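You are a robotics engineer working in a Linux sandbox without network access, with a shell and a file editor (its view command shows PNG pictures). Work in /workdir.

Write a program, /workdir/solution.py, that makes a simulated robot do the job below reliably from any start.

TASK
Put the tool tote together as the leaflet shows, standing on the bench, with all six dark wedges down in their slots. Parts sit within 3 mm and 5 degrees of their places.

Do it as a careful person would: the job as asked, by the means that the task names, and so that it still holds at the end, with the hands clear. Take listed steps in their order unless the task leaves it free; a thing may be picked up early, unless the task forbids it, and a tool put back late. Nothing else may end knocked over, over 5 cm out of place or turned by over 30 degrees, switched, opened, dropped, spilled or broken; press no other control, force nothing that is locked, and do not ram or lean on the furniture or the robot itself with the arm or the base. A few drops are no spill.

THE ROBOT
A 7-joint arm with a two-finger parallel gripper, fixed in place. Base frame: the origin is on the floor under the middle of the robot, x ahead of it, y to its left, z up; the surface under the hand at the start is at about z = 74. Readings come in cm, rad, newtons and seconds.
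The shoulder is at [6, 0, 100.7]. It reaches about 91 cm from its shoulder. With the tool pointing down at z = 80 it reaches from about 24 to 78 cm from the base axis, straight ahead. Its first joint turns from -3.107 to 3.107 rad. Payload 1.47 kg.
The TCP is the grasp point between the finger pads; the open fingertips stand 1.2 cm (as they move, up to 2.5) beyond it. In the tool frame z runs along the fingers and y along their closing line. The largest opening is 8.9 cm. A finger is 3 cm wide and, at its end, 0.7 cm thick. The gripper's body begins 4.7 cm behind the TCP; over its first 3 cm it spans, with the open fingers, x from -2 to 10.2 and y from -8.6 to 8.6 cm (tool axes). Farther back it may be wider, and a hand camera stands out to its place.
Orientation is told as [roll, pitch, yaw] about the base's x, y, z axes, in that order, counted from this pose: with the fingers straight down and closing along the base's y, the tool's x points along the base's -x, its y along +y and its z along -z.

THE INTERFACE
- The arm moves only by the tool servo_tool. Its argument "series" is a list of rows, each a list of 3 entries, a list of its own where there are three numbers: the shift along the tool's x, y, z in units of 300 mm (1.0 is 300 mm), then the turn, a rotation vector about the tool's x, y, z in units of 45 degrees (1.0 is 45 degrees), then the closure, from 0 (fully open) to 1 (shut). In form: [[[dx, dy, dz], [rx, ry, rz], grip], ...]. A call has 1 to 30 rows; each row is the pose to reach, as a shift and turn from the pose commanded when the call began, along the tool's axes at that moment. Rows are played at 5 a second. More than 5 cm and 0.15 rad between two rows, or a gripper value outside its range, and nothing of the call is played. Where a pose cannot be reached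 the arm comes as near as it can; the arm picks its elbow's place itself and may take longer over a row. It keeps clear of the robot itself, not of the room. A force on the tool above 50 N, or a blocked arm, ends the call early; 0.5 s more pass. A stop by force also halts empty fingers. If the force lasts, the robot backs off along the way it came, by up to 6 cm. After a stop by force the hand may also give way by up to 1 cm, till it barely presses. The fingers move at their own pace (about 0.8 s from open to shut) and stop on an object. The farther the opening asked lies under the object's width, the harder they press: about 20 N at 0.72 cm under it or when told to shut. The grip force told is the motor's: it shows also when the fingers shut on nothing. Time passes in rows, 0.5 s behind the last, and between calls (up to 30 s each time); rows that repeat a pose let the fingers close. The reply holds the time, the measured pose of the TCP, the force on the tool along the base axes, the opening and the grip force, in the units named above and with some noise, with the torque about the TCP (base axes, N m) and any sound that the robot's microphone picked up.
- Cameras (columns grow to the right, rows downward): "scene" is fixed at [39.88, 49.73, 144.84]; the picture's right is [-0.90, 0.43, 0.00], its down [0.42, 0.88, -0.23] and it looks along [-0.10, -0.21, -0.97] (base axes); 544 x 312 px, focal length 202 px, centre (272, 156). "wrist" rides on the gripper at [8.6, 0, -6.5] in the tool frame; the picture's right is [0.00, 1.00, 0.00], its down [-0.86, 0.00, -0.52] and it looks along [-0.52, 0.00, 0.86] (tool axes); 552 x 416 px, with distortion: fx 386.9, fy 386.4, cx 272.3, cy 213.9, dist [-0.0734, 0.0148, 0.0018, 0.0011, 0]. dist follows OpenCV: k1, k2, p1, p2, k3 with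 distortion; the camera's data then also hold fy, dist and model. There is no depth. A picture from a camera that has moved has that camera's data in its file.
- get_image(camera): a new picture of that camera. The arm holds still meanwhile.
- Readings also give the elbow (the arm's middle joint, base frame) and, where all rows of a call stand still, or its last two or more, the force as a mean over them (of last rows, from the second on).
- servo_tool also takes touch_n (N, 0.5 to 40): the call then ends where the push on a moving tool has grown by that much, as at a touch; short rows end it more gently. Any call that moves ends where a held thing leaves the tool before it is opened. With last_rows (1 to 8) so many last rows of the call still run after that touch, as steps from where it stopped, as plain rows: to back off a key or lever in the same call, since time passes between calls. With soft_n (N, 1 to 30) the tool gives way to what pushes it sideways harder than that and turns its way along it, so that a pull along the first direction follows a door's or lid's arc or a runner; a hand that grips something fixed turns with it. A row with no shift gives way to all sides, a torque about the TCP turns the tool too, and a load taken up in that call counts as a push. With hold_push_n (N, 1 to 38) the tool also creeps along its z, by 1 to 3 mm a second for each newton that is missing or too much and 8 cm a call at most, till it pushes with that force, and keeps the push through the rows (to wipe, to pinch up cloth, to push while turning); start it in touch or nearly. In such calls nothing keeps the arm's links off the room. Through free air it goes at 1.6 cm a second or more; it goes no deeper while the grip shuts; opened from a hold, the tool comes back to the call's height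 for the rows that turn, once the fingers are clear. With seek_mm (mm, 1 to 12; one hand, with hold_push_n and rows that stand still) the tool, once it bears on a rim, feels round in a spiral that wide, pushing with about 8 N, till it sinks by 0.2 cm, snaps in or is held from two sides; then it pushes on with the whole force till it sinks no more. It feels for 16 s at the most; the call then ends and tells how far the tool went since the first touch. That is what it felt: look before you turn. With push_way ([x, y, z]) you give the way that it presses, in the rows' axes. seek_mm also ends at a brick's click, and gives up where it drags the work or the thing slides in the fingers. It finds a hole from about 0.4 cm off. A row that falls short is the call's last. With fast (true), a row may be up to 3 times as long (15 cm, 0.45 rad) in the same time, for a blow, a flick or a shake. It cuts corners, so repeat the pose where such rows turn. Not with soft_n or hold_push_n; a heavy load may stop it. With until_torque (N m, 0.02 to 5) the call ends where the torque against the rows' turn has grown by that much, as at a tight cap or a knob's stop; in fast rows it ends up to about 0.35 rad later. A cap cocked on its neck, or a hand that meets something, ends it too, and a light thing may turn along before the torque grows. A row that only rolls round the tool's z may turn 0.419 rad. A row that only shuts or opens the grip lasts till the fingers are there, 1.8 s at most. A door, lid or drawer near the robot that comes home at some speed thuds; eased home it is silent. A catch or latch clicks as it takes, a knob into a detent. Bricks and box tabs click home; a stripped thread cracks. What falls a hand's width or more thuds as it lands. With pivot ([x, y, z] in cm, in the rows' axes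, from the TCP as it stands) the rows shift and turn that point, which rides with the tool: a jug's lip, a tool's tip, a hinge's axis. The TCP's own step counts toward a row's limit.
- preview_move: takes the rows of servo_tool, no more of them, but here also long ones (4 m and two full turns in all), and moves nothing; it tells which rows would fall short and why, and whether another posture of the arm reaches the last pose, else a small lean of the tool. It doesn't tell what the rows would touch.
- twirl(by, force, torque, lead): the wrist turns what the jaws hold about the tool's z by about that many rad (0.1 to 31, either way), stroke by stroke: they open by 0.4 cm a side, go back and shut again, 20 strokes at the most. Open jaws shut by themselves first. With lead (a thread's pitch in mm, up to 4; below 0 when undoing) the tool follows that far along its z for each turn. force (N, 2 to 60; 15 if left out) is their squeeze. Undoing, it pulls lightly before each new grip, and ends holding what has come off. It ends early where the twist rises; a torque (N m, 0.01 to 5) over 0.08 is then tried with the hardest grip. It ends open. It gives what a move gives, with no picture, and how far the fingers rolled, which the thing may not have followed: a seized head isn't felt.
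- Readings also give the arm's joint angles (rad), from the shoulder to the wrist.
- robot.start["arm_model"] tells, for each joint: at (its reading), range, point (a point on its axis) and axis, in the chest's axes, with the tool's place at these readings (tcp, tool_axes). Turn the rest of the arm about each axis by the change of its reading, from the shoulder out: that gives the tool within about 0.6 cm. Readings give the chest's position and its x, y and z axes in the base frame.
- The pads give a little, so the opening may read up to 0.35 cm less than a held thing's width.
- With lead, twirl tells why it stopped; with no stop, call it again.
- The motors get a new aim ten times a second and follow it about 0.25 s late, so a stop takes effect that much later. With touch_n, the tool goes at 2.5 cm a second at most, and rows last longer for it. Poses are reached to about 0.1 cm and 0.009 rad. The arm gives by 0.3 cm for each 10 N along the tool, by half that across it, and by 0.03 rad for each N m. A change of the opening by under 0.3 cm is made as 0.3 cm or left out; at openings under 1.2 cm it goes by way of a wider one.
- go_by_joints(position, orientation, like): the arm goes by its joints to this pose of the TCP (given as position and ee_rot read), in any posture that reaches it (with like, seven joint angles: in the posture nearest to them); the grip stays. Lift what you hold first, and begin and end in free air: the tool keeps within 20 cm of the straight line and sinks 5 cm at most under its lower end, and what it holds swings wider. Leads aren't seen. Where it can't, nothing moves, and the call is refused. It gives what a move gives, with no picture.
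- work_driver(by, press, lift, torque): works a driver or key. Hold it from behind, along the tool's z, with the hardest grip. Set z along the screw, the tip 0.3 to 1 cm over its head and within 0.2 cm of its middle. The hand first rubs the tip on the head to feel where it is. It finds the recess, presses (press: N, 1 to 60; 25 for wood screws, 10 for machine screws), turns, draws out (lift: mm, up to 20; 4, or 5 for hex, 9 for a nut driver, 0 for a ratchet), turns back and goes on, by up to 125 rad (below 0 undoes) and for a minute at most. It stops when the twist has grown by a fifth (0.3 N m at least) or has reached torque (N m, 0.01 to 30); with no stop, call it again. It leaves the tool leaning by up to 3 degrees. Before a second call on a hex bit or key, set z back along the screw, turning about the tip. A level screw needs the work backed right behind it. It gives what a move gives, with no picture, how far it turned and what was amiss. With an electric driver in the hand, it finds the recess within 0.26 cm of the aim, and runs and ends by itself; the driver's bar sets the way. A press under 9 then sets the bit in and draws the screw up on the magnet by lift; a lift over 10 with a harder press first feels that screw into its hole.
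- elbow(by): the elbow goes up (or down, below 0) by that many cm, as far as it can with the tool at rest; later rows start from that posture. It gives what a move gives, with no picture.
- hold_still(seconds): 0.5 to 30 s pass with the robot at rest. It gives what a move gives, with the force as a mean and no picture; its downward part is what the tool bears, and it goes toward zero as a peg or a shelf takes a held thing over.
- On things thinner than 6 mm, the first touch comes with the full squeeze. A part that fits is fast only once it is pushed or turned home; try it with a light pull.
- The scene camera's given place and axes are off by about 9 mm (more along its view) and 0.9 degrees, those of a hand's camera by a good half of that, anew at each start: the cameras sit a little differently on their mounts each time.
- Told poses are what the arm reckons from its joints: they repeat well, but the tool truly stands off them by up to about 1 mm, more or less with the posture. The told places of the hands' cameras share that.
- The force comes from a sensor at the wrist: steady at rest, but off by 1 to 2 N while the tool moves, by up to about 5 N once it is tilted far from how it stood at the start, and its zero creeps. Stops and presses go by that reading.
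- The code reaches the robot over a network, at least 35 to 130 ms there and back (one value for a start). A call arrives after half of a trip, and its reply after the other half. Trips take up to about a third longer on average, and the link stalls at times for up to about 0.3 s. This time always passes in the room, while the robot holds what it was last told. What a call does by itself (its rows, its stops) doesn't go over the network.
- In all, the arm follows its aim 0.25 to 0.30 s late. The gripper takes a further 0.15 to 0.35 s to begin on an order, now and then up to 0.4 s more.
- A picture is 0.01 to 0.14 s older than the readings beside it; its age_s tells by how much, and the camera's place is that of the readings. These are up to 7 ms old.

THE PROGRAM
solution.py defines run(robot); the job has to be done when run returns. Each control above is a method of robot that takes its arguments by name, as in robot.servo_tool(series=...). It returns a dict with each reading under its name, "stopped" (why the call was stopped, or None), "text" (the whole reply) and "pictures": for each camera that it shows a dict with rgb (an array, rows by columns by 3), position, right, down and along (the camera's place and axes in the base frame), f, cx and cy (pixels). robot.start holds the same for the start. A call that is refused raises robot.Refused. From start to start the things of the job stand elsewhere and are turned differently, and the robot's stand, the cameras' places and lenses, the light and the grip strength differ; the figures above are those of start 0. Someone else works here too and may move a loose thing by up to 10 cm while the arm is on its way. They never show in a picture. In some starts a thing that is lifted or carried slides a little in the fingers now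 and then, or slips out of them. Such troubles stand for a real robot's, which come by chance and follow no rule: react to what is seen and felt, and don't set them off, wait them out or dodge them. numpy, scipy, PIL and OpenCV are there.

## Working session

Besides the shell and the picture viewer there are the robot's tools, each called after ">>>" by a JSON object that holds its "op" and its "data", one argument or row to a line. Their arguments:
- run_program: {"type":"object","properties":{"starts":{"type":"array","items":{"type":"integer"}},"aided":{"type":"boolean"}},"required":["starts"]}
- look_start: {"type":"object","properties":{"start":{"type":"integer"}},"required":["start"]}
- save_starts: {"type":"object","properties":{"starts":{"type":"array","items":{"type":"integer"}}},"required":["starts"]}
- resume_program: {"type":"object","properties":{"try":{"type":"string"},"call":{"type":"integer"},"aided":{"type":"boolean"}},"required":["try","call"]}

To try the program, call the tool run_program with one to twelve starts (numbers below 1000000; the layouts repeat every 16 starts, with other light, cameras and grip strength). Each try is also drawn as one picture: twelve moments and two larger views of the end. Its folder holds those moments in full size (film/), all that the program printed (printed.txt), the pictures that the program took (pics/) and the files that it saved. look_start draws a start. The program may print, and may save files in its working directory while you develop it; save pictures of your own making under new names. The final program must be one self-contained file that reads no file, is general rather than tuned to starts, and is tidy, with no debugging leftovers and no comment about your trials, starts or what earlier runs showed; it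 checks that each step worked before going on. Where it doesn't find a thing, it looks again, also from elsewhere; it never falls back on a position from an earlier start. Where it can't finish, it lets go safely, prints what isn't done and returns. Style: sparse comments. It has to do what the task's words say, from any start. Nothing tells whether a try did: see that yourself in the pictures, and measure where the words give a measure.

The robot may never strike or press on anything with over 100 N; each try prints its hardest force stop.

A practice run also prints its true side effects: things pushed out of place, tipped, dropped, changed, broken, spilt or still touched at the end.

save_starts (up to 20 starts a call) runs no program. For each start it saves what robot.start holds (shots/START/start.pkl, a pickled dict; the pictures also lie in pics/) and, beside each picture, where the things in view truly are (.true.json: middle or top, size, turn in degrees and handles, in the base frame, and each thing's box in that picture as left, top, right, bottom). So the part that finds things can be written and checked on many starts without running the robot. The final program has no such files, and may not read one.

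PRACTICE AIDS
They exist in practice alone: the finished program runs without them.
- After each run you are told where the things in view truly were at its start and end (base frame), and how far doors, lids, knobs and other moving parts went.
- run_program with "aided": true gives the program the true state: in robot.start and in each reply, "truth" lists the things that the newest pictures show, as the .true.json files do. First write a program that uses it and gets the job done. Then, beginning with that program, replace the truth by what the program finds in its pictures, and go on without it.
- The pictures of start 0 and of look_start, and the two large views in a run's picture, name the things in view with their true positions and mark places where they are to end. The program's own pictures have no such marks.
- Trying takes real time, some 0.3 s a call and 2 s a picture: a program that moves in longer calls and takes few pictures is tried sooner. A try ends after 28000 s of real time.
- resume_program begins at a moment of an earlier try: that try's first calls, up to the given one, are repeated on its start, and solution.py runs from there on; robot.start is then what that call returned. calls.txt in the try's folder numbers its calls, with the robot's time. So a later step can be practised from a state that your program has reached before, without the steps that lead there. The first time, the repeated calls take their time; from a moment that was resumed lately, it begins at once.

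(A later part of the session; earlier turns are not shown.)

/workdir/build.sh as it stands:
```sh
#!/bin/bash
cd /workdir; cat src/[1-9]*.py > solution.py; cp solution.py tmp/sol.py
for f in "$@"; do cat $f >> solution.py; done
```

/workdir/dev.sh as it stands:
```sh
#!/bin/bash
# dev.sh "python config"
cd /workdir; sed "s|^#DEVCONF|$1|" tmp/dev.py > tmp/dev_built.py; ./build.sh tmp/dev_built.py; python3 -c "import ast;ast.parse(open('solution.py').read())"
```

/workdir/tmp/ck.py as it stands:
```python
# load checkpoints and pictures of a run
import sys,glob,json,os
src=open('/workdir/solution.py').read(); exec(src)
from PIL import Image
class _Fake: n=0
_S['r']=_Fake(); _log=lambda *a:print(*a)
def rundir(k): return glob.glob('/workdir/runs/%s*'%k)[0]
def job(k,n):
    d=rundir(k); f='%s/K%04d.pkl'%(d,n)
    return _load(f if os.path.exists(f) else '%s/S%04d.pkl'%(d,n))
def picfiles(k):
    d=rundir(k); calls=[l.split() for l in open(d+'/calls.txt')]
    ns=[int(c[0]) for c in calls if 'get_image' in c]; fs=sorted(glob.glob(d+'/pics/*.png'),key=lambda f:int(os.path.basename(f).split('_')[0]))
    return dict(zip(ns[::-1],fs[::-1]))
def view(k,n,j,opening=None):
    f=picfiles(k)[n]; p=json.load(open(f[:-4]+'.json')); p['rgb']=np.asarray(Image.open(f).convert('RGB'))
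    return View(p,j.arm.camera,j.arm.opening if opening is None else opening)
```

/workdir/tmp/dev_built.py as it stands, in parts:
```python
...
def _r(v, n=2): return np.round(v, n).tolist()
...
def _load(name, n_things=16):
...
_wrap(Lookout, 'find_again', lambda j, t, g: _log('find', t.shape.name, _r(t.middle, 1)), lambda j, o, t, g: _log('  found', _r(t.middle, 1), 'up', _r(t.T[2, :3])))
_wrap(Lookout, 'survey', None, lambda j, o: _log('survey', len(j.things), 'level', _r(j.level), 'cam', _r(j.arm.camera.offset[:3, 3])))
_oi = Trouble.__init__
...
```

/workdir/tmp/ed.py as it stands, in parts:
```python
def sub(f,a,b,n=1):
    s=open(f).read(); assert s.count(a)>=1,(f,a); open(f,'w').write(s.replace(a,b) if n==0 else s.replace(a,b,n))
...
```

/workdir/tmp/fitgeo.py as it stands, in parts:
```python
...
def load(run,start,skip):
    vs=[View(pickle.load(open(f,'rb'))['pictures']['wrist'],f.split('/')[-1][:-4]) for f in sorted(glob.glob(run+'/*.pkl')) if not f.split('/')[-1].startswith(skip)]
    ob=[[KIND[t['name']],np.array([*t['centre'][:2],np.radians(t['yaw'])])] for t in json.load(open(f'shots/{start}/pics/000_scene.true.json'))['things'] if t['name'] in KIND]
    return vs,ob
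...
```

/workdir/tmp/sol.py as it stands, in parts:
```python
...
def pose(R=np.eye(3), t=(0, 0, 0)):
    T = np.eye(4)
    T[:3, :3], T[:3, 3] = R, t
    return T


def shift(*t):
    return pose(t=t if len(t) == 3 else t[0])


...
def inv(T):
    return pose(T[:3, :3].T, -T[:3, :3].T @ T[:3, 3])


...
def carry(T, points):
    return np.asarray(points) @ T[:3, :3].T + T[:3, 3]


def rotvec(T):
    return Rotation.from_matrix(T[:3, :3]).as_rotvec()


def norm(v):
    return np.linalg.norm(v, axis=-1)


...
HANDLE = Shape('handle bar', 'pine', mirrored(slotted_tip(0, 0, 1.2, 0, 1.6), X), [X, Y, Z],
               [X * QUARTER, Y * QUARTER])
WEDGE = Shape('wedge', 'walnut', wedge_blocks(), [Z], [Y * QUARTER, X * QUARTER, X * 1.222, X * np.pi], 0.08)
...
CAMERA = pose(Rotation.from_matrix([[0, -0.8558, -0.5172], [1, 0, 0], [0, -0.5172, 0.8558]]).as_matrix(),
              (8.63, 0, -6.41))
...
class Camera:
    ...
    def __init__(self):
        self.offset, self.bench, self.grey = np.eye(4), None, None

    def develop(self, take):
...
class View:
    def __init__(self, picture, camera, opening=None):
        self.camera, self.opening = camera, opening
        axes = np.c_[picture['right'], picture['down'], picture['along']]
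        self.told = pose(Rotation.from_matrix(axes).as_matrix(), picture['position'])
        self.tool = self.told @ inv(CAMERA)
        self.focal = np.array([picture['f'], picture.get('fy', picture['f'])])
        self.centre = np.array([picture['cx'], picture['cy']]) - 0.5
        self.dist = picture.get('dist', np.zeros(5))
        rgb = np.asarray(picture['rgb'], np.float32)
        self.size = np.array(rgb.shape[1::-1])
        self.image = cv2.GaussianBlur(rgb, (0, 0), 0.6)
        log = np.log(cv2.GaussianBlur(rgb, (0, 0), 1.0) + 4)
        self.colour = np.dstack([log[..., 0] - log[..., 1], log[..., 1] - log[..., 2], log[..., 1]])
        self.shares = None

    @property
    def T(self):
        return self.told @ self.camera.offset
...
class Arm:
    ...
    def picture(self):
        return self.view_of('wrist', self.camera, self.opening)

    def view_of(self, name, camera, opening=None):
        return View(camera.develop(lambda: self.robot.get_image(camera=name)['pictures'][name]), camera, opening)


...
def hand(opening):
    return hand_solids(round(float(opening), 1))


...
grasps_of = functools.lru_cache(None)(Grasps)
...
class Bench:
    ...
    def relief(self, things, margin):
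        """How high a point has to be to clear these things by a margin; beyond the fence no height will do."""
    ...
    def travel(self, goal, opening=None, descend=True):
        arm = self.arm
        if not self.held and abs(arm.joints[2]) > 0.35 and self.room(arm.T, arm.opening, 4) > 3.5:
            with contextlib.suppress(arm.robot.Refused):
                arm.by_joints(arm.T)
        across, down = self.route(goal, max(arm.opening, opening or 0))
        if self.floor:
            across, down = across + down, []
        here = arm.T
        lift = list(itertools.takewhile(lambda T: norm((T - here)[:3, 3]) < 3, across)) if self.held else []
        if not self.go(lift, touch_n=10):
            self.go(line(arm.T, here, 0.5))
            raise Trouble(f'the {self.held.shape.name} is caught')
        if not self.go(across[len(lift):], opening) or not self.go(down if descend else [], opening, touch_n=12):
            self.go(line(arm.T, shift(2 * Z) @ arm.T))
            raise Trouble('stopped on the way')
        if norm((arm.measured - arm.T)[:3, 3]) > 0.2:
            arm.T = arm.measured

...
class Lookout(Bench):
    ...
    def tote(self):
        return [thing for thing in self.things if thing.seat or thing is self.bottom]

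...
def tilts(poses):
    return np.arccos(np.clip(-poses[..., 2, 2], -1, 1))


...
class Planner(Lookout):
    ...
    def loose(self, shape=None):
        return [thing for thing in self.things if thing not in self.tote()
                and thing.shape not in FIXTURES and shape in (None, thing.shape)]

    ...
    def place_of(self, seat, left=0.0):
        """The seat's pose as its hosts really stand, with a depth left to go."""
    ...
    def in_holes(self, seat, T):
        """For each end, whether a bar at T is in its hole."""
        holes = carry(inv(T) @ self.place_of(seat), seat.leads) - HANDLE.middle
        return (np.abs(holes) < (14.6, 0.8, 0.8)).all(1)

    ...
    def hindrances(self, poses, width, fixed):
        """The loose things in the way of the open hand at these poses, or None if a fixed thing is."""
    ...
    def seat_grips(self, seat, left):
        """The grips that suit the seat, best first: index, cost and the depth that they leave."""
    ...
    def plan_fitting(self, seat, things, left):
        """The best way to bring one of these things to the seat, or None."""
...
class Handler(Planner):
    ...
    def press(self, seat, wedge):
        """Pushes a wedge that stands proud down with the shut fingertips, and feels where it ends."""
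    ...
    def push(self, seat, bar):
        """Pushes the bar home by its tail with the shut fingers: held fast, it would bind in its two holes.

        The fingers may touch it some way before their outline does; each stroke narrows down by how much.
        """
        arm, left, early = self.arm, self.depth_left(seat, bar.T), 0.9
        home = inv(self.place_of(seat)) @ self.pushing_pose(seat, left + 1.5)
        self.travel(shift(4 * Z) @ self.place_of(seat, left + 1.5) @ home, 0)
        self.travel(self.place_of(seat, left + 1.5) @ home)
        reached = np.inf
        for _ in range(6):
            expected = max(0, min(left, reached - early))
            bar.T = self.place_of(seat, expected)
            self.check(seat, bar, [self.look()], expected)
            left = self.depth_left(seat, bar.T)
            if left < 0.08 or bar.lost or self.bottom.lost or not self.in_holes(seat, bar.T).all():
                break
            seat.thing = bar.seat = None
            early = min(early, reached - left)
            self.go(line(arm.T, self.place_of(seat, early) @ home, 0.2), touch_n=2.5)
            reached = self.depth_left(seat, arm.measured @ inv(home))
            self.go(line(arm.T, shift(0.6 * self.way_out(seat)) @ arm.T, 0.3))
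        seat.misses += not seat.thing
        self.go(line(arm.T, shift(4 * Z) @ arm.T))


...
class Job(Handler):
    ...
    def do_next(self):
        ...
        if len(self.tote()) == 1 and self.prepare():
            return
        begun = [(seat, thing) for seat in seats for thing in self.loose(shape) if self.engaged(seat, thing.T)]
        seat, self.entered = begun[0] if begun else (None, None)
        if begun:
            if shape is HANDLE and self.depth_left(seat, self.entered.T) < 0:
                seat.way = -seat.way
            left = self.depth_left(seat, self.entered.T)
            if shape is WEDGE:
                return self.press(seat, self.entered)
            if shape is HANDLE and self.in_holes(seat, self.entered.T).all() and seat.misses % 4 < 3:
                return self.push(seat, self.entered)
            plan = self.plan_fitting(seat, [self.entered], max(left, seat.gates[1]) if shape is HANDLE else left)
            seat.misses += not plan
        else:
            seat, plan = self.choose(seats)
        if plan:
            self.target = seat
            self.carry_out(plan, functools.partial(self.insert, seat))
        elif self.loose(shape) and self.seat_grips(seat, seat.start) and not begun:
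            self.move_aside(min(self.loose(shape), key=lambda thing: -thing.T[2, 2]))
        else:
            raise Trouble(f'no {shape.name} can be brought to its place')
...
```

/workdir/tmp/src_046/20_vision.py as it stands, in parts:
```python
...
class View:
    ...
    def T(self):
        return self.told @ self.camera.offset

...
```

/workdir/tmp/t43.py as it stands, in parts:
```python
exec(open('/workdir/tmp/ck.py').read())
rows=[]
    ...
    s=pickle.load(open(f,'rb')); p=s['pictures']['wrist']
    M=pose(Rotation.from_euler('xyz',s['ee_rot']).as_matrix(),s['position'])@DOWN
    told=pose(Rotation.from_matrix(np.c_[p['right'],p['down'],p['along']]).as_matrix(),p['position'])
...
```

```bash
cd /workdir; export OMP_NUM_THREADS=1; cat > tmp/t44.py <<'E'
exec(open('/workdir/tmp/ck.py').read())
for d in sorted(glob.glob('runs/0[234][0-9]_start*')):
    k=d[5:]; ks=sorted(glob.glob(d+'/K*.pkl'))
    if len(ks)<6 or int(k[:3])<29: continue
    try:
        n=int(ks[4][-8:-4]); j=job(k,n); a=j.arm
        p=json.load(open(picfiles(k)[n][:-4]+'.json'))
        told=pose(Rotation.from_matrix(np.c_[p['right'],p['down'],p['along']]).as_matrix(),p['position'])
        o=inv(a.measured)@told@inv(CAMERA)
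        if norm(o[:3,3])>0.08 or norm(a.camera.offset[:3,3])>1.1: print(k,_r(o[:3,3]),_r(rotvec(o),3),'cam',_r(a.camera.offset[:3,3]),_r(rotvec(a.camera.offset),3),'calls',ks[-1][-8:-4])
    except Exception as e: print(k,repr(e)[:50])
E
python3 tmp/t44.py | head -50
```

```text
029_start247 [-0.0, -0.01, 0.03] [-0.001, 0.001, -0.001] cam [-0.01, -0.11, 1.36] [0.003, 0.007, -0.003] calls 0790
029_start251 [0.02, -0.01, -0.01] [0.001, 0.001, 0.001] cam [0.22, 0.55, 1.01] [-0.004, -0.009, 0.005] calls 0979
029_start252 [-0.02, 0.02, 0.0] [-0.001, 0.0, 0.0] cam [0.16, 0.32, -1.05] [0.001, -0.007, -0.003] calls 0848
030_start258 [-0.02, 0.01, 0.02] [-0.002, 0.0, -0.0] cam [-0.26, -0.19, 1.43] [-0.004, 0.007, 0.008] calls 1181
030_start264 [0.01, -0.04, 0.02] [0.002, 0.0, 0.001] cam [-0.61, 0.29, 1.2] [-0.002, 0.003, 0.006] calls 0785
030_start266 [0.02, 0.03, 0.02] [-0.001, 0.002, -0.003] cam [-0.45, -0.32, 1.34] [-0.001, -0.002, -0.0] calls 1313
031_start272 [0.0, -0.02, 0.0] [-0.001, 0.001, 0.002] cam [0.34, 0.16, 1.07] [-0.005, -0.0, -0.001] calls 0793
031_start279 [0.03, 0.01, -0.02] [-0.001, 0.001, 0.001] cam [-0.28, 0.34, 1.11] [0.001, 0.001, -0.002] calls 1029
040_start283 [-0.02, -0.0, 0.08] [0.002, 0.001, -0.0] cam [0.23, 0.15, -0.71] [-0.007, -0.001, 0.007] calls 0782
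040_start286 [0.0, -0.03, 0.0] [0.001, -0.001, 0.001] cam [0.02, 0.18, -1.24] [-0.003, 0.001, 0.004] calls 0830
040_start288 [0.1, -0.08, 0.14] [0.001, 0.002, 0.001] cam [-0.19, 0.77, -0.85] [-0.01, 0.009, -0.006] calls 0741
040_start289 [0.01, 0.01, 0.02] [-0.001, 0.0, 0.0] cam [0.06, 0.03, -1.24] [0.005, 0.004, -0.007] calls 0822
041_start294 [-0.01, 0.03, 0.01] [-0.001, -0.0, -0.0] cam [0.85, -0.16, 0.71] [-0.0, 0.001, -0.011] calls 0892
041_start297 [0.16, 0.02, 0.11] [0.001, -0.001, -0.001] cam [0.66, 0.78, -0.58] [0.0, -0.0, -0.006] calls 0775
041_start299 [0.02, 0.0, 0.02] [0.001, -0.001, -0.002] cam [0.01, 0.04, 1.54] [-0.004, -0.005, 0.008] calls 1102
045_start304 [0.02, 0.0, -0.04] [0.0, 0.001, 0.001] cam [-0.23, -0.12, -1.15] [0.005, 0.005, 0.004] calls 0923
045_start305 [0.01, -0.0, 0.0] [0.0, -0.001, 0.0] cam [-0.09, -0.45, -1.29] [-0.009, 0.0, -0.007] calls 0798
047_start324 [-0.22, -0.02, 0.35] [0.0, 0.002, 0.001] cam [-0.45, -0.44, -1.65] [-0.004, 0.003, -0.005] calls 1949
```

```bash
cd /workdir; export OMP_NUM_THREADS=1; cat tmp/ed.py; sed -n 1,8p src/20_vision.py; cat > tmp/t45.py <<'E'
exec(open('/workdir/tmp/ck.py').read())
j=job('047_start324',264); j.skyline=j.relief(j.things,7)
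for d in 0,.05,.1,.2,.3:
    out=[]
    for s in j.steps[0]: s.thing.T=j.place_of(s,d)
    for seat in j.steps[1]:
        rows=j.seat_grips(seat,seat.short); r=[len(rows)]
        for a in 0,.2,.4:
            grips=[shift(a*j.bottom.T[:3,:3]@seat.aside)@j.place_of(seat)@grasps_of(WEDGE).G[i] for i,_,_ in rows]
            r.append(sum(j.hindrances([shift(k*Z)@T for k in (1,3,4.6)],0,j.tote())==set() for T in grips))
        out.append(r)
    print(d,out)
seat=j.steps[1][0]
for i,c,_ in j.seat_grips(seat,seat.short)[:8]:
    G=grasps_of(WEDGE).G[i]; T=seat.T@G
    tips=carry(T,hand(0)[0].hull); print(_r(c),_r(tilts(T)),grasps_of(WEDGE).width[i],'inner x',_r(tips[:,0].min()),_r(G[:3,3]))
E
python3 tmp/t45.py; bash tmp/lg.sh 047_start324 1030 1300 150 | grep -v "stir\|^ *[0-9]* *force\|route\|row" | cut -c1-150 | awk 'NR%2==0' | head -40
```

```text
def sub(f,a,b,n=1):
    s=open(f).read(); assert s.count(a)>=1,(f,a); open(f,'w').write(s.replace(a,b) if n==0 else s.replace(a,b,n))
def between(f,a,b,new):
    s=open(f).read(); i=s.index(a); k=s.index(b,i) if b else len(s); open(f,'w').write(s[:i]+new+s[k:])
G,V,A,B,L,P,J,D='src/10_geom.py','src/20_vision.py','src/30_arm.py','src/40_bench.py','src/45_lookout.py','src/50_plan.py','src/60_job.py','tmp/dev.py'

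# ---------------------------------------------------------------- vision

CAMERA = pose(Rotation.from_matrix([[0, -0.8558, -0.5172], [1, 0, 0], [0, -0.5172, 0.8558]]).as_matrix(),
              (8.63, 0, -6.41))
# Mean and spread of log(R/G), log(G/B) and log(G), counted from the bench's colour.
TONES = {
    'bench': [((0, 0, 0), (.02, .022, .2)), ((.02, .03, -.55), (.025, .035, .3))],
1031   lengthwise 0.53 0.43 0.53
1031 == next handle bar done 10 clock 1789.9 cpu 315
1035 look  bar left 6.19 tote 0.85/448 [46.16, 35.67, 73.82] [-0.0, 0.0] 
1038   opening 2.4
1042 look held 0.84/103 d[0.12, -0.0, 0.01] r[-0.0, -0.008, -0.001] left 4.88 miss [[-0.1, -1.3, -8.6]] rot [-0.004, 0.028, -0.002] tote 0.84/503 [46.
1042 withdraw
1045 look held 0.88/100 d[0.14, -0.0, 0.0] r[-0.0, -0.01, -0.001] left 4.47 miss [[-0.0, -0.8, -3.0]] rot [-0.006, -0.002, -0.002] tote 0.84/533 [46.1
1049 look held 0.89/98 d[0.14, -0.0, 0.0] r[-0.0, -0.009, -0.002] left 4.38 miss [[-0.0, 0.2, -3.0]] rot [0.0, 0.0, 0.005] tote 0.84/524 [46.15, 35.62
1053 look held 0.89/101 d[0.14, -0.0, -0.0] r[-0.0, -0.01, -0.001] left 4.44 miss [[-0.0, 0.4, -2.6]] rot [0.004, -0.001, 0.002] tote 0.85/526 [46.16,
1057 look held 0.89/99 d[0.13, -0.0, -0.0] r[-0.0, -0.009, -0.002] left 4.42 miss [[0.0, 0.1, -2.5]] rot [-0.001, 0.0, 0.0] tote 0.84/524 [46.13, 35.6
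1067 look held 0.87/87 d[0.12, -0.01, -0.0] r[0.0, -0.009, -0.002] left 3.71 miss [[-0.0, -0.0, -2.4]] rot [-0.001, -0.002, -0.0] tote 0.78/596 [46.15
1087   lengthwise -1.31 0.92 0.9
1087   lengthwise -0.36 0.55 0.61
1087   lengthwise 0.72 0.92 0.91
1087 == next handle bar done 10 clock 1890.2 cpu 335
1089 look  bar left 3.90 tote 0.85/475 [45.94, 35.87, 73.83] [-0.0, 0.0] 
1092   opening 2.35
1093 thread
1094 align 4.0 0
1098 look held 0.85/90 d[0.1, -0.02, -0.35] r[0.0, -0.01, -0.002] left 4.53 miss [[-0.0, -0.0, -1.6]] rot [0.0, -0.005, 0.0] tote 0.84/523 [46.26, 35.
1102 look held 0.89/90 d[0.27, -0.02, -0.33] r[-0.0, -0.015, -0.001] left 4.39 miss [[-0.0, -0.5, -1.9]] rot [-0.001, -0.004, 0.0] tote 0.85/528 [46.2
1106 look held 0.88/90 d[0.27, -0.02, -0.33] r[-0.0, -0.015, -0.002] left 4.38 miss [[-0.0, -0.3, -1.7]] rot [0.001, -0.003, 0.001] tote 0.84/527 [46.
1116   creep True steps 7 of 0.75 F [-0.2, -0.1, -0.2, -0.2, -0.2, -0.2, -0.3, 0.5]
1133   threaded 2.4 [[-1.5, 0.4, 3.3], [-2.7, 0.3, 3.6], [-1.4, 0.4, 3.1]] [-0.2, -0.1, -0.2, -0.2, -0.2, -0.2, -0.3, 0.5, 0.5, 0.8, 0.8, 1.2, 1.2, 1.
1136 look  bar left 3.92 tote 0.80/533 [46.14, 35.62, 73.89] [0.0, -0.0] 
1136   lengthwise -1.51 0.86 0.91
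1136 check False False [-3.89, -0.01, -0.42] [0.017, 0.057, 0.001]
1136 take handle bar [48.1, 32.3, 87.7] G [7.5, 0.0, 2.25] tilt 0.06 w 2.4 goal 2.6
1141 look held 0.89/62 d[0.19, -0.03, -0.18] r[-0.0, -0.008, -0.002] tote 0.83/549 [46.12, 35.61, 73.89] [0.0, -0.0] 
1141 feed 4.7
1142 withdraw
1145 look held 0.91/88 d[0.24, -0.02, -0.17] r[-0.0, -0.01, -0.001] left 4.00 miss [[-0.0, -0.9, -3.2]] rot [-0.004, 0.011, -0.005] tote 0.84/509 [46.
1149 look held 0.88/98 d[0.25, -0.02, -0.16] r[-0.0, -0.012, -0.002] left 4.38 miss [[-0.0, 0.0, -1.7]] rot [-0.001, -0.001, 0.0] tote 0.84/526 [46.41
1153 look held 0.88/99 d[0.28, -0.01, -0.16] r[-0.0, -0.014, -0.002] left 4.39 miss [[-0.0, 0.1, -1.1]] rot [0.001, -0.005, 0.0] tote 0.84/533 [46.4, 
1157 look held 0.87/96 d[0.25, -0.01, -0.16] r[-0.0, -0.014, -0.002] left 4.34 miss [[-0.0, -0.4, -2.1]] rot [0.002, -0.002, -0.002] tote 0.84/527 [46
1166 look held 0.89/84 d[0.27, -0.02, -0.16] r[-0.0, -0.014, -0.002] left 3.69 miss [[-0.0, -0.4, -1.7]] rot [0.001, -0.004, -0.001] tote 0.86/602 [46
1189   lengthwise -1.44 0.89 0.91
1189   lengthwise -0.3 0.53 0.59
1189   lengthwise 0.78 0.93 0.9
1189 == next handle bar done 10 clock 2078.0 cpu 377Traceback (most recent call last):
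  File "/workdir/tmp/t45.py", line 5, in <module>
    for s in j.steps[0]: s.thing.T=j.place_of(s,d)
                         ^^^^^^^^^
AttributeError: 'NoneType' object has no attribute 'T' and no __dict__ for setting new attributes
```

```bash
cd /workdir; export OMP_NUM_THREADS=1; sed -i "s|^j=job('047_start324',264);|j=_load(rundir('047_start324')+'/S0264.pkl');|" tmp/t45.py; python3 tmp/t45.py; sed -n 150,262p src/45_lookout.py
```

```text
0 [[12, 9, 8, 8], [8, 8, 8, 8], [12, 12, 12, 12], [14, 14, 14, 14]]
0.05 [[12, 7, 8, 8], [8, 7, 8, 8], [12, 10, 12, 12], [14, 11, 14, 14]]
0.1 [[12, 6, 8, 8], [8, 6, 8, 8], [12, 8, 12, 12], [14, 9, 14, 14]]
0.2 [[12, 2, 8, 8], [8, 2, 8, 8], [12, 3, 12, 12], [14, 3, 14, 14]]
0.3 [[12, 0, 6, 8], [8, 0, 6, 8], [12, 0, 8, 12], [14, 0, 9, 14]]
1.11 0.26 2.4 inner x 11.67 [1.66, 0.0, 4.77]
1.19 0.26 2.4 inner x 11.7 [1.7, 0.0, 4.92]
1.27 0.39 2.4 inner x 11.62 [1.85, 0.0, 4.54]
1.33 0.26 2.4 inner x 11.74 [1.74, 0.0, 5.06]
1.37 0.39 2.4 inner x 11.67 [1.91, 0.0, 4.68]
1.47 0.26 2.4 inner x 11.78 [1.78, 0.0, 5.21]
1.5 0.39 2.4 inner x 11.73 [1.97, 0.0, 4.82]
1.53 0.52 2.4 inner x 11.65 [2.09, 0.0, 4.42]
    def refit(self, things, views, close, far):
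        """Fits things near where they were, and farther off if they are not seen there."""
        fit = Fit(things, views, self.things, close, spans=NEAR)
        if fit.score < 0.65 and fit.count > 8:
            wide = Fit(things, views, self.things, far, spans=WIDE)
            if wide.score > max(fit.score + 0.12, 0.5) and wide.total > 1.1 * fit.total:
                return wide
        return fit

    def pads_frame(self, tool):
        """The middle of the pads' patch on the held thing, with y across the pads and z upward between them."""
        pad, closing = carry(tool, PAD), tool[:3, 1]
        depths = self.held.shape.distance(carry(inv(self.held.T), pad))
        up = unit(Z - closing[2] * closing)
        return pose(np.c_[np.cross(closing, up), closing, up], pad[depths <= max(0, depths.min())].mean(0))

    def track_held(self, view, just_taken=False):
        """Follows the held thing. Its weight may draw it down between the pads, and swing it if it is held off centre.

        A board is seen edge on, which tells little of its pitch: so it is taken to move in this way only.
        """
        thing, others = self.held, [other for other in self.things if other is not self.held]
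        thing.T = view.tool @ self.first_hold
        pads = self.pads_frame(view.tool)
        lever = carry(inv(pads), thing.middle)[0]
        bite = carry(inv(pads), thing.corners)[:, 2].max() - carry(inv(pads) @ view.tool, PAD)[:, 2].min()
        swings = abs(lever) > 0.4
        pivot = pads @ shift(-PAD_RADIUS ** 2 / lever * X) if swings else pads

        def fitted(spread, about, spans, move=np.eye(4)):
            return Fit([Thing(thing.shape, about @ move @ inv(about) @ thing.T)], [view], others, spread, about, spans)

        def slid(sag, spans):
            move = spin(sag / carry(inv(pivot), thing.middle)[0] * Y) if swings else shift(-sag * Z)
            return fitted(np.maximum(SWUNG if swings else SAGGED, 0 if edge_on else IN_HAND), pivot, spans, move)

        edge_on = thing.shape in (SIDE, DIVIDER) and self.width < 2
        if edge_on:
            fit = first = fitted(JUST_TAKEN, pads, NEAR) if just_taken else slid(0, NEAR)
        else:
            fit = first = fitted(IN_HAND, pads, NEAR)
        if fit.score < 0.85 and not just_taken:
            sunk = [slid(sag, WIDE[3:]) for sag in np.arange(0, min(bite, 3.6) + abs(lever) / 2, 0.45)]
            fit = best_of([fit] + [other for other in sunk if other.score > 0.5 and other.merit > 1.2 * fit.merit
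                                   and carry(other.T, thing.shape.middle)[2] < thing.middle[2] - 0.1])
        unforced = fit
        if fit.score < (0.55 if thing.shape is not WEDGE else 0 if fit is first else 0.75):
            knocked = [fitted(KNOCKED, pads, WIDE[2:], shift(-sag * Z) @ spin(turn * Y))
                       for sag in np.arange(0, min(bite, 3.6), 1.2) for turn in (0, -0.25, 0.25)]
            fit = best_of([fit] + [other for other in knocked if other.score > 0.66 and other.merit > 1.3 * fit.merit])
        if thing.shape is HANDLE or (thing.shape is SIDE and (fit is not unforced or fit.score < 0.5)):
            fit = lengthwise(thing, fit, [view], others)
        self.held_seen = fit.score > 0.3 - 0.1 * self.unrest or fit.count < 60 or thing.shape is WEDGE
        if fit.score > 0.35:
            self.hold = inv(view.tool) @ fit.T
            if just_taken or fit is not first or thing.shape.apart(fit.T, thing.T) > 0.25:
                self.first_hold = between_pads(self.hold, self.first_hold)
        thing.T = view.tool @ self.hold

    def lean_ends(self, angle):
        for end in self.tote():
            if end.shape is END:
                upright = levelled(end.T, self.bottom.T[2, 3])
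                end.T = spin_about(upright[:3, 3], angle * self.bottom.T[:3, 1]) @ upright

    def track_tote(self, views):
        """Follows the tote as a whole, then each part in its play. The bar can make the ends lean."""
        bottom, fits = self.bottom, {}
        self.move_tote(levelled(bottom.T, self.level) @ inv(bottom.T))
        for lean in (0, 0.022, -0.022, 0.045, -0.045) if len(self.tote()) > 10 else (0,):
            self.lean_ends(lean)
            fits[lean] = self.refit(self.tote(), views, AS_A_WHOLE, ON_BENCH)
            if fits[0].score > 0.75 or fits[0].count < 50:
                break
        lean = max(fits, key=lambda lean: fits[lean].merit)
        fit = fits[lean]
        self.lean_ends(lean)
        self.tote_seen = fit.count > 50 and fit.score > 0.45
        if self.tote_seen:
            self.move_tote(fit.move)
            for thing in self.tote():
                fit = Fit([thing], views, self.things, IN_PLAY, thing.T, (4, 3, 2, 2))
                if fit.count > 25 and fit.score > 0.5:
                    thing.T = fit.T
        elif fit.count > 55 and fit.score < (0.35 if fit.count > 150 else 0.15):
            bottom.lost = True

    def review(self, views):
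        """Brings all that the pictures show up to date."""
        self.track_tote(views)
        for thing in self.things:
            if thing not in [self.held, *self.tote()] and thing.shape is not LEAFLET and not thing.lost:
                at_rest = abs(thing.corners[:, 2].min() - self.level) < 0.5 and any(
                    np.abs((rest @ twin)[2, :3] - thing.T[2, :3]).max() < 0.02
                    for rest in thing.shape.rests for twin in thing.shape.twins)
                fit = self.refit([thing], views, *((AT_REST, ON_BENCH) if at_rest else (ANYHOW / 5, ANYHOW)))
                if thing.shape is HANDLE:
                    fit = lengthwise(thing, fit, views, self.things)
                if fit.count > 15 and fit.score > 0.6:
                    thing.T = fit.T
                elif fit.count > 25 + 3 * thing.shape.radius and fit.score < 0.3:
                    thing.lost = True

    def look(self, just_taken=False):
        view = self.arm.picture()
        if self.held:
            self.track_held(view, just_taken)
        self.review([view])
        return view

    def look_at(self, thing):
        """A look from close by. A thing that does not fit it well is to be sought anew, unless it just has been."""
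        fit = Fit([thing], [self.look()], self.things, IN_PLAY, spans=(2, 2))
```

```bash
cd /workdir; export OMP_NUM_THREADS=1; cat > tmp/e50.py <<'E'
exec(open('tmp/ed.py').read())
sub(V,'''        self.offset, self.bench, self.grey = np.eye(4), None, None
''','''        self.mounts, self.offset, self.bench, self.grey = [], np.eye(4), None, None
''')
sub(V,'''        self.tool = self.told @ inv(CAMERA)
''','')
sub(V,'''        self.shares = None

    @property
    def T(self):''','''        self.shares = self.tool = None

    @property
    def T(self):''')
sub(A,'''        return self.view_of('wrist', self.camera, self.opening)
''','''        """A view from the hand's camera, whose told place gives the tool's pose more finely than the readings."""
        view, mounts = self.view_of('wrist', self.camera, self.opening), self.camera.mounts
        mounts.append((inv(self.measured) @ view.told)[:3, 3])
        view.tool = view.told @ inv(pose(CAMERA[:3, :3], np.median(mounts, 0)))
        return view
''')
sub(J,'''        arm = self.arm
        grips = (self.place_of(seat) @ grasps_of(WEDGE).G[i] for i, _, _ in self.seat_grips(seat, seat.short))
''','''        arm, aside, rows = self.arm, self.bottom.T[:3, :3] @ seat.aside, self.seat_grips(seat, seat.short)
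        grips = (shift(k * aside) @ self.place_of(seat) @ grasps_of(WEDGE).G[i]
                 for i, _, _ in rows for k in (0, 0.2, 0.4))
''')
sub(J,'''        seat.misses += not seat.thing
''','')
sub(J,'''            if shape is WEDGE:
                return self.press(seat, self.entered)
            if shape is HANDLE and self.in_holes(seat, self.entered.T).all() and seat.misses % 4 < 3:
                return self.push(seat, self.entered)
            plan = self.plan_fitting(seat, [self.entered], max(left, seat.gates[1]) if shape is HANDLE else left)
            seat.misses += not plan
''','''            if shape is WEDGE or (shape is HANDLE and self.in_holes(seat, self.entered.T).all()):
                seat.misses += 1
                if seat.misses % 4:
                    return (self.press if shape is WEDGE else self.push)(seat, self.entered)
            plan = self.plan_fitting(seat, [self.entered], max(left, seat.gates[1]) if shape is HANDLE else left)
            if shape is WEDGE and left > 1.2:  # it stands on its tip, and is better put in afresh
                self.entered = None
''')
sub('tmp/ck.py','''    return View(p,j.arm.camera,j.arm.opening if opening is None else opening)''','''    v=View(p,j.arm.camera,j.arm.opening if opening is None else opening); m=j.arm.camera.mounts
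    v.tool=v.told@inv(pose(CAMERA[:3,:3],np.median(m,0)) if m else CAMERA); return v''')
sub(D,"'cam', _r(j.arm.camera.offset[:3, 3])","'cam', _r(j.arm.camera.offset[:3, 3]), 'mount', _r(np.median(j.arm.camera.mounts, 0) - CAMERA[:3, 3], 3)")
E
python3 tmp/e50.py; grep -n "View(\|view_of\|\.picture()\|Camera()" src/[1-9]*.py; sed -n 1,149p src/45_lookout.py
```

```text
src/30_arm.py:15:        self.robot, self.reply, self.camera = robot, robot.start, Camera()
src/30_arm.py:120:        view, mounts = self.view_of('wrist', self.camera, self.opening), self.camera.mounts
src/30_arm.py:125:    def view_of(self, name, camera, opening=None):
src/30_arm.py:126:        return View(camera.develop(lambda: self.robot.get_image(camera=name)['pictures'][name]), camera, opening)
src/40_bench.py:267:        return [self.arm.picture()]
src/45_lookout.py:44:        view = self.arm.view_of('scene', Camera())
src/45_lookout.py:254:        view = self.arm.picture()

# ---------------------------------------------------------------- finding things

STOCK = {BOTTOM: 1, LEAFLET: 1, END: 2, SIDE: 2, STAND: 1, HANDLE: 1, DIVIDER: 2, WEDGE: 6}
# Spots to look at (ahead of the bottom and to its left), with the view's azimuth and slant.
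FIRST_TOUR = [(12, -12, -0.8, 0.8), (12, -36, -1.0, 0.55), (-2, -40, -1.9, 0.1), (-10, -26, -2.4, 0.32),
              (0, 0, -1.9, 0.55), (-8, 0, 3.1, 0.1), (0, 0, 1.9, 0.55), (-12, 28, 2.4, 0.32), (0, 34, 1.6, 0.1),
              (10, 28, 1.0, 0.55), (10, 10, 0.8, 0.8)]
SECOND_TOUR = [(-22, 30, 2.4, 0.55), (-24, -5, 3.1, 0.32), (-14, -45, -1.9, 0.55), (5, -52, -1.2, 0.55)]
THIRD_TOUR = [(24, -30, -0.6, 0.55), (22, 0, 0.4, 0.32), (20, 25, 0.8, 0.55), (-5, 42, 1.6, 0.55), (0, 0, 2.4, 0.1)]

AT_REST = np.array([0.1, 0.1, 0.005, 0.0003, 0.0003, 0.02])
AS_A_WHOLE = np.array([0.3, 0.3, 0.03, 0.0007, 0.0007, 0.03])
IN_PLAY = np.array([0.02, 0.02, 0.002, 0.0002, 0.001, 0.003])
IN_HOLES = np.array([0.3, 0.001, 0.001, 0.0001, 0.0001, 0.0001])
GUIDED = np.array([0.008, 0.008, 0.1, 0.0003, 0.0003, 0.002])
IN_HAND = np.array([0.05, 0.02, 0.03, 0.003, 0.005, 0.003])
JUST_TAKEN = np.array([0.05, 0.02, 0.001, 0.003, 0.0001, 0.003])
SAGGED = np.array([0.001, 0.02, 1.5, 0.003, 0.0001, 0.003])
SWUNG = np.array([0.001, 0.02, 0.001, 0.003, 0.4, 0.003])
KNOCKED = np.array([1.5, 0.02, 1.5, 0.003, 0.4, 0.003])
PAD_RADIUS = 2.1  # how far out the pads' friction acts against a turn


def levelled(T, z):
    return shift(*T[:2, 3], z) @ spin(heading(T[:3, 0]) * Z)


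def between_pads(hold, before):
    """The new hold, freed of those changes that the pads do not allow."""
    off = hold @ inv(before)
    return shift(off[:3, 3] * [1, 0, 1]) @ spin(rotvec(off) * Y) @ before


def best_of(fits):
    return max(fits, key=lambda fit: fit.merit)


class Lookout(Bench):
    """Finds the things on the bench and keeps track of them."""
    tote_seen = held_seen = False

    def rough_bottom(self):
        view = self.arm.view_of('scene', Camera())
        grid = floor_grid((15, -60), (90, 80), 0.7)
        uv, framed = view.project(at_height(grid, self.level))
        near = np.abs(norm(grid - self.arm.shoulder[:2]) - 54) < 26
        view.camera.bench = bench_colour(sample(view.colour, uv)[framed & near])
        evidence = evidence_for(BOTTOM, [view], [], grid, self.level)
        T = template_peaks(BOTTOM, BOTTOM.rests[0], evidence, grid, near, 1)[0][1]
        return self.facing(shift(0, 0, self.level) @ T)

    def facing(self, T):
        """The bottom's pose, turned so that x points away from the robot."""
        away = T[:2, 1] @ (T[:3, 3] - self.arm.shoulder)[:2] > 0
        return T @ spin((QUARTER if away else -QUARTER) * Z)

    def tour(self, frame, stops):
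        return [view for u, v, azimuth, slant in stops
                for view in self.view(carry(frame, [u, v, 0]), 42, heading(frame[:, 0]) + azimuth, slant)]

    def find_bottom(self, frame, views):
        grid = carry(frame, at_height(floor_grid((-15, -30), (15, 30), 1.0), 0))
        colours = [sample(view.colour, uv)[framed] for view in views for uv, framed in [view.project(grid)]]
        self.arm.camera.bench = bench_colour(np.concatenate(colours))
        for fit in search(BOTTOM, views, [], frame[:3, 3], 35, BOTTOM.rests):
            bottom = Thing(BOTTOM, fit.T)
            self.arm.camera.offset = np.eye(4)
            rise = calibrate(self.arm.camera, [bottom], views, WIDE)
            if Fit([bottom], views, [], spans=(2, 2)).score > 0.55:
                self.level += rise
                return bottom
        self.arm.camera.offset = np.eye(4)

    def hunt(self, shape, views, find):
        """The pose of one more thing of this shape among the fits that find(views) gives, or None.

        Doubtful finds get a closer look.
        """
        fits = []
        for k in range(4):
            fits = find(views) + [Fit([Thing(shape, fit.T)], views, [t for t in self.things if not t.lost], spans=NEAR)
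                                  for fit in fits]
            top = max((fit.score for fit in fits), default=0)
            if top < (0.35 if k < 3 else 0.55 - 0.06 * self.unrest):
                return None
            fit = best_of(fit for fit in fits if fit.score > top - 0.08)
            if k == 3 or (fit.score > 0.72 and fit.count > 8 * shape.radius + 40):
                return fit.T
            middle, fits = carry(fit.T, shape.middle), [fit]
            views += self.view(middle, 22 if shape is WEDGE else 36,
                               heading(middle - self.arm.shoulder) + (1.6, -1.6, 0)[k], 0.2)

    def take_stock(self, frame, views, any_way_up):
        spot = carry(frame, (0, -5, 0))
        for shape, number in STOCK.items():
            rests = shape.rests if any_way_up else shape.rests[:1]
            while len(self.of(shape)) < number:
                T = leaflet_pose(views, frame) if shape is LEAFLET else self.hunt(
                    shape, views, lambda views: search(shape, views, self.things, spot, 62, rests))
                if T is None:
                    break
                self.things.append(Thing(shape, T))
        return len(self.things) == sum(STOCK.values())

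    def survey(self):
        arm, bottom, views = self.arm, None, []
        self.floor = 27
        arm.move(shift(0, 0, max(0, self.level + 33 - arm.T[2, 3])) @ arm.T, 2)
        for _ in range(3):
            frame = self.rough_bottom()
            outward = unit((frame[:3, 3] - arm.shoulder) * [1, 1, 0])
            arm.by_joints(shift(*(arm.shoulder + 42 * outward)[:2], self.level + 35)
                          @ spin((heading(outward) - 0.9) * Z) @ DOWN)
            self.set_outline(carry(frame, box(-14, 14, -30, 28, 0, 0)), frame[:, 0])
            views += self.tour(frame, FIRST_TOUR)
            bottom = self.find_bottom(frame, views)
            if bottom:
                break
        else:
            raise Trouble('the bottom is not to be seen')
        self.bottom, self.things = bottom, [bottom]
        frame = self.facing(bottom.T)
        for later, stops in enumerate(([], SECOND_TOUR, THIRD_TOUR)):
            views += self.tour(frame, stops)
            if self.take_stock(frame, views, later == 2):
                break
        parts = [thing for thing in self.things if thing.shape is not LEAFLET]
        self.level += calibrate(arm.camera, parts, views, (4, 3, 2, 2))
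        self.set_outline(self.corners(), frame[:, 0])
        self.floor = 0

    def corners(self):
        return np.concatenate([thing.corners for thing in self.things])

    def find_missing(self):
        frame, self.floor = self.facing(self.bottom.T), 18
        views = self.tour(frame, THIRD_TOUR + SECOND_TOUR[::-1] + FIRST_TOUR)
        self.take_stock(frame, views, False) or self.take_stock(frame, views, True)
        self.widen_fence(self.corners())
        self.floor = 0

    def tote(self):
        return [thing for thing in self.things if thing.seat or thing is self.bottom]

    def move_tote(self, move):
        for thing in self.tote():
            thing.T = rigid(move @ thing.T)
```

```bash
cd /workdir; export OMP_NUM_THREADS=1; ./dev.sh "MAX_TROUBLE=14"; awk 'length>120' src/[1-9]*.py; cat > tmp/t46.py <<'E'
exec(open('/workdir/tmp/ck.py').read())
k='047_start324'; pf=picfiles(k); mounts=[]
for n in (34,49,67,86,200,300,480,747,756,758,760,784):
    if not os.path.exists(rundir(k)+'/K%04d.pkl'%n): continue
    j=job(k,n); a=j.arm; a.camera.mounts=mounts
    p=json.load(open(pf[n][:-4]+'.json')); p['rgb']=np.asarray(Image.open(pf[n]).convert('RGB'))
    class R: get_image=staticmethod(lambda camera:{'pictures':{camera:p}})
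    a.robot=R; v=a.picture(); print(n,_r((inv(a.measured)@v.tool)[:3,3]),_r(np.median(mounts,0)))
j=_load(rundir(k)+'/S0264.pkl'); j.skyline=j.relief(j.things,7)
for s in j.steps[0]: s.thing.T=j.place_of(s,.3)
seat=j.steps[1][0]; w=j.loose(WEDGE)[0]; w.T=shift(.15*j.bottom.T[:3,:3]@seat.aside)@j.place_of(seat,1.6)
class Done(Exception): pass
def stop(*a,**k): raise Done
j.travel=stop
for _ in range(5):
    try: j.do_next()
    except Done: print('moves; misses',seat.misses,'entered',j.entered is w)
    except Trouble as t: print(t)
E
cd tmp && mkdir -p scratch && cd scratch && sed -i 's|^k=|os.chdir("/workdir/tmp/scratch"); k=|' ../t46.py && python3 ../t46.py | cut -c1-150; cd /workdir; rm -rf tmp/scratch; cp -r src tmp/src_048
```

```text
49 [0.01, -0.0, 0.01] [8.45, 0.01, -6.09]
67 [-0.0, -0.05, 0.01] [8.45, -0.03, -6.08]
86 [-0.04, 0.03, 0.0] [8.45, 0.01, -6.07]
200 [-0.02, -0.01, 0.03] [8.43, 0.0, -6.06]
300 [-0.01, 0.01, -0.01] [8.44, 0.01, -6.06]
480 [-0.0, -0.0, 0.0] [8.44, 0.01, -6.06]
747 [-0.02, 0.03, -0.02] [8.44, 0.01, -6.06]
756 [-0.01, 0.02, 0.01] [8.43, 0.01, -6.06]
758 [0.0, 0.0, 0.03] [8.42, 0.01, -6.06]
760 [0.01, -0.0, 0.01] [8.43, 0.01, -6.05]
784 [0.04, 0.06, 0.0] [8.44, 0.01, -6.06]
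Traceback (most recent call last):
  File "/workdir/tmp/scratch/../t46.py", line 16, in <module>
    try: j.do_next()
         ~~~~~~~~~^^
  File "<string>", line 2621, in f
  File "<string>", line 2644, in _before_next
  File "<string>", line 2584, in _save
  File "<string>", line 2582, in _state
AttributeError: 'NoneType' object has no attribute '__dict__'. Did you mean: '__dir__'?
```

```bash
cd /workdir; export OMP_NUM_THREADS=1; mkdir -p tmp/scratch; sed -i "s|^j.travel=stop|j.__class__.travel=stop; _S['job']=j|" tmp/t46.py; python3 tmp/t46.py | tail -n +12 | cut -c1-150; rm -rf tmp/scratch; tail -3 solution.py | cut -c1-80
```

```text
== next wedge done 2 clock 513.5 cpu 1
press
moves; misses 1 entered True
== next wedge done 2 clock 513.5 cpu 4
press
moves; misses 2 entered True
== next wedge done 2 clock 513.5 cpu 4
press
moves; misses 3 entered True
== next wedge done 2 clock 513.5 cpu 4
take wedge [36.0, 49.3, 79.4] G [1.74, 0.0, 5.06] tilt 0.26 w 2.4 goal 0.7
moves; misses 4 entered False
== next wedge done 2 clock 513.5 cpu 4
press
moves; misses 5 entered True
    o = _lw(thing, fit, views, others); d = (inv(fit.T) @ o.T)[0, 3]
    if abs(d) > 0.3: _log('  lengthwise', _r(d), _r(fit.score), _r(o.score))
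    return o
```

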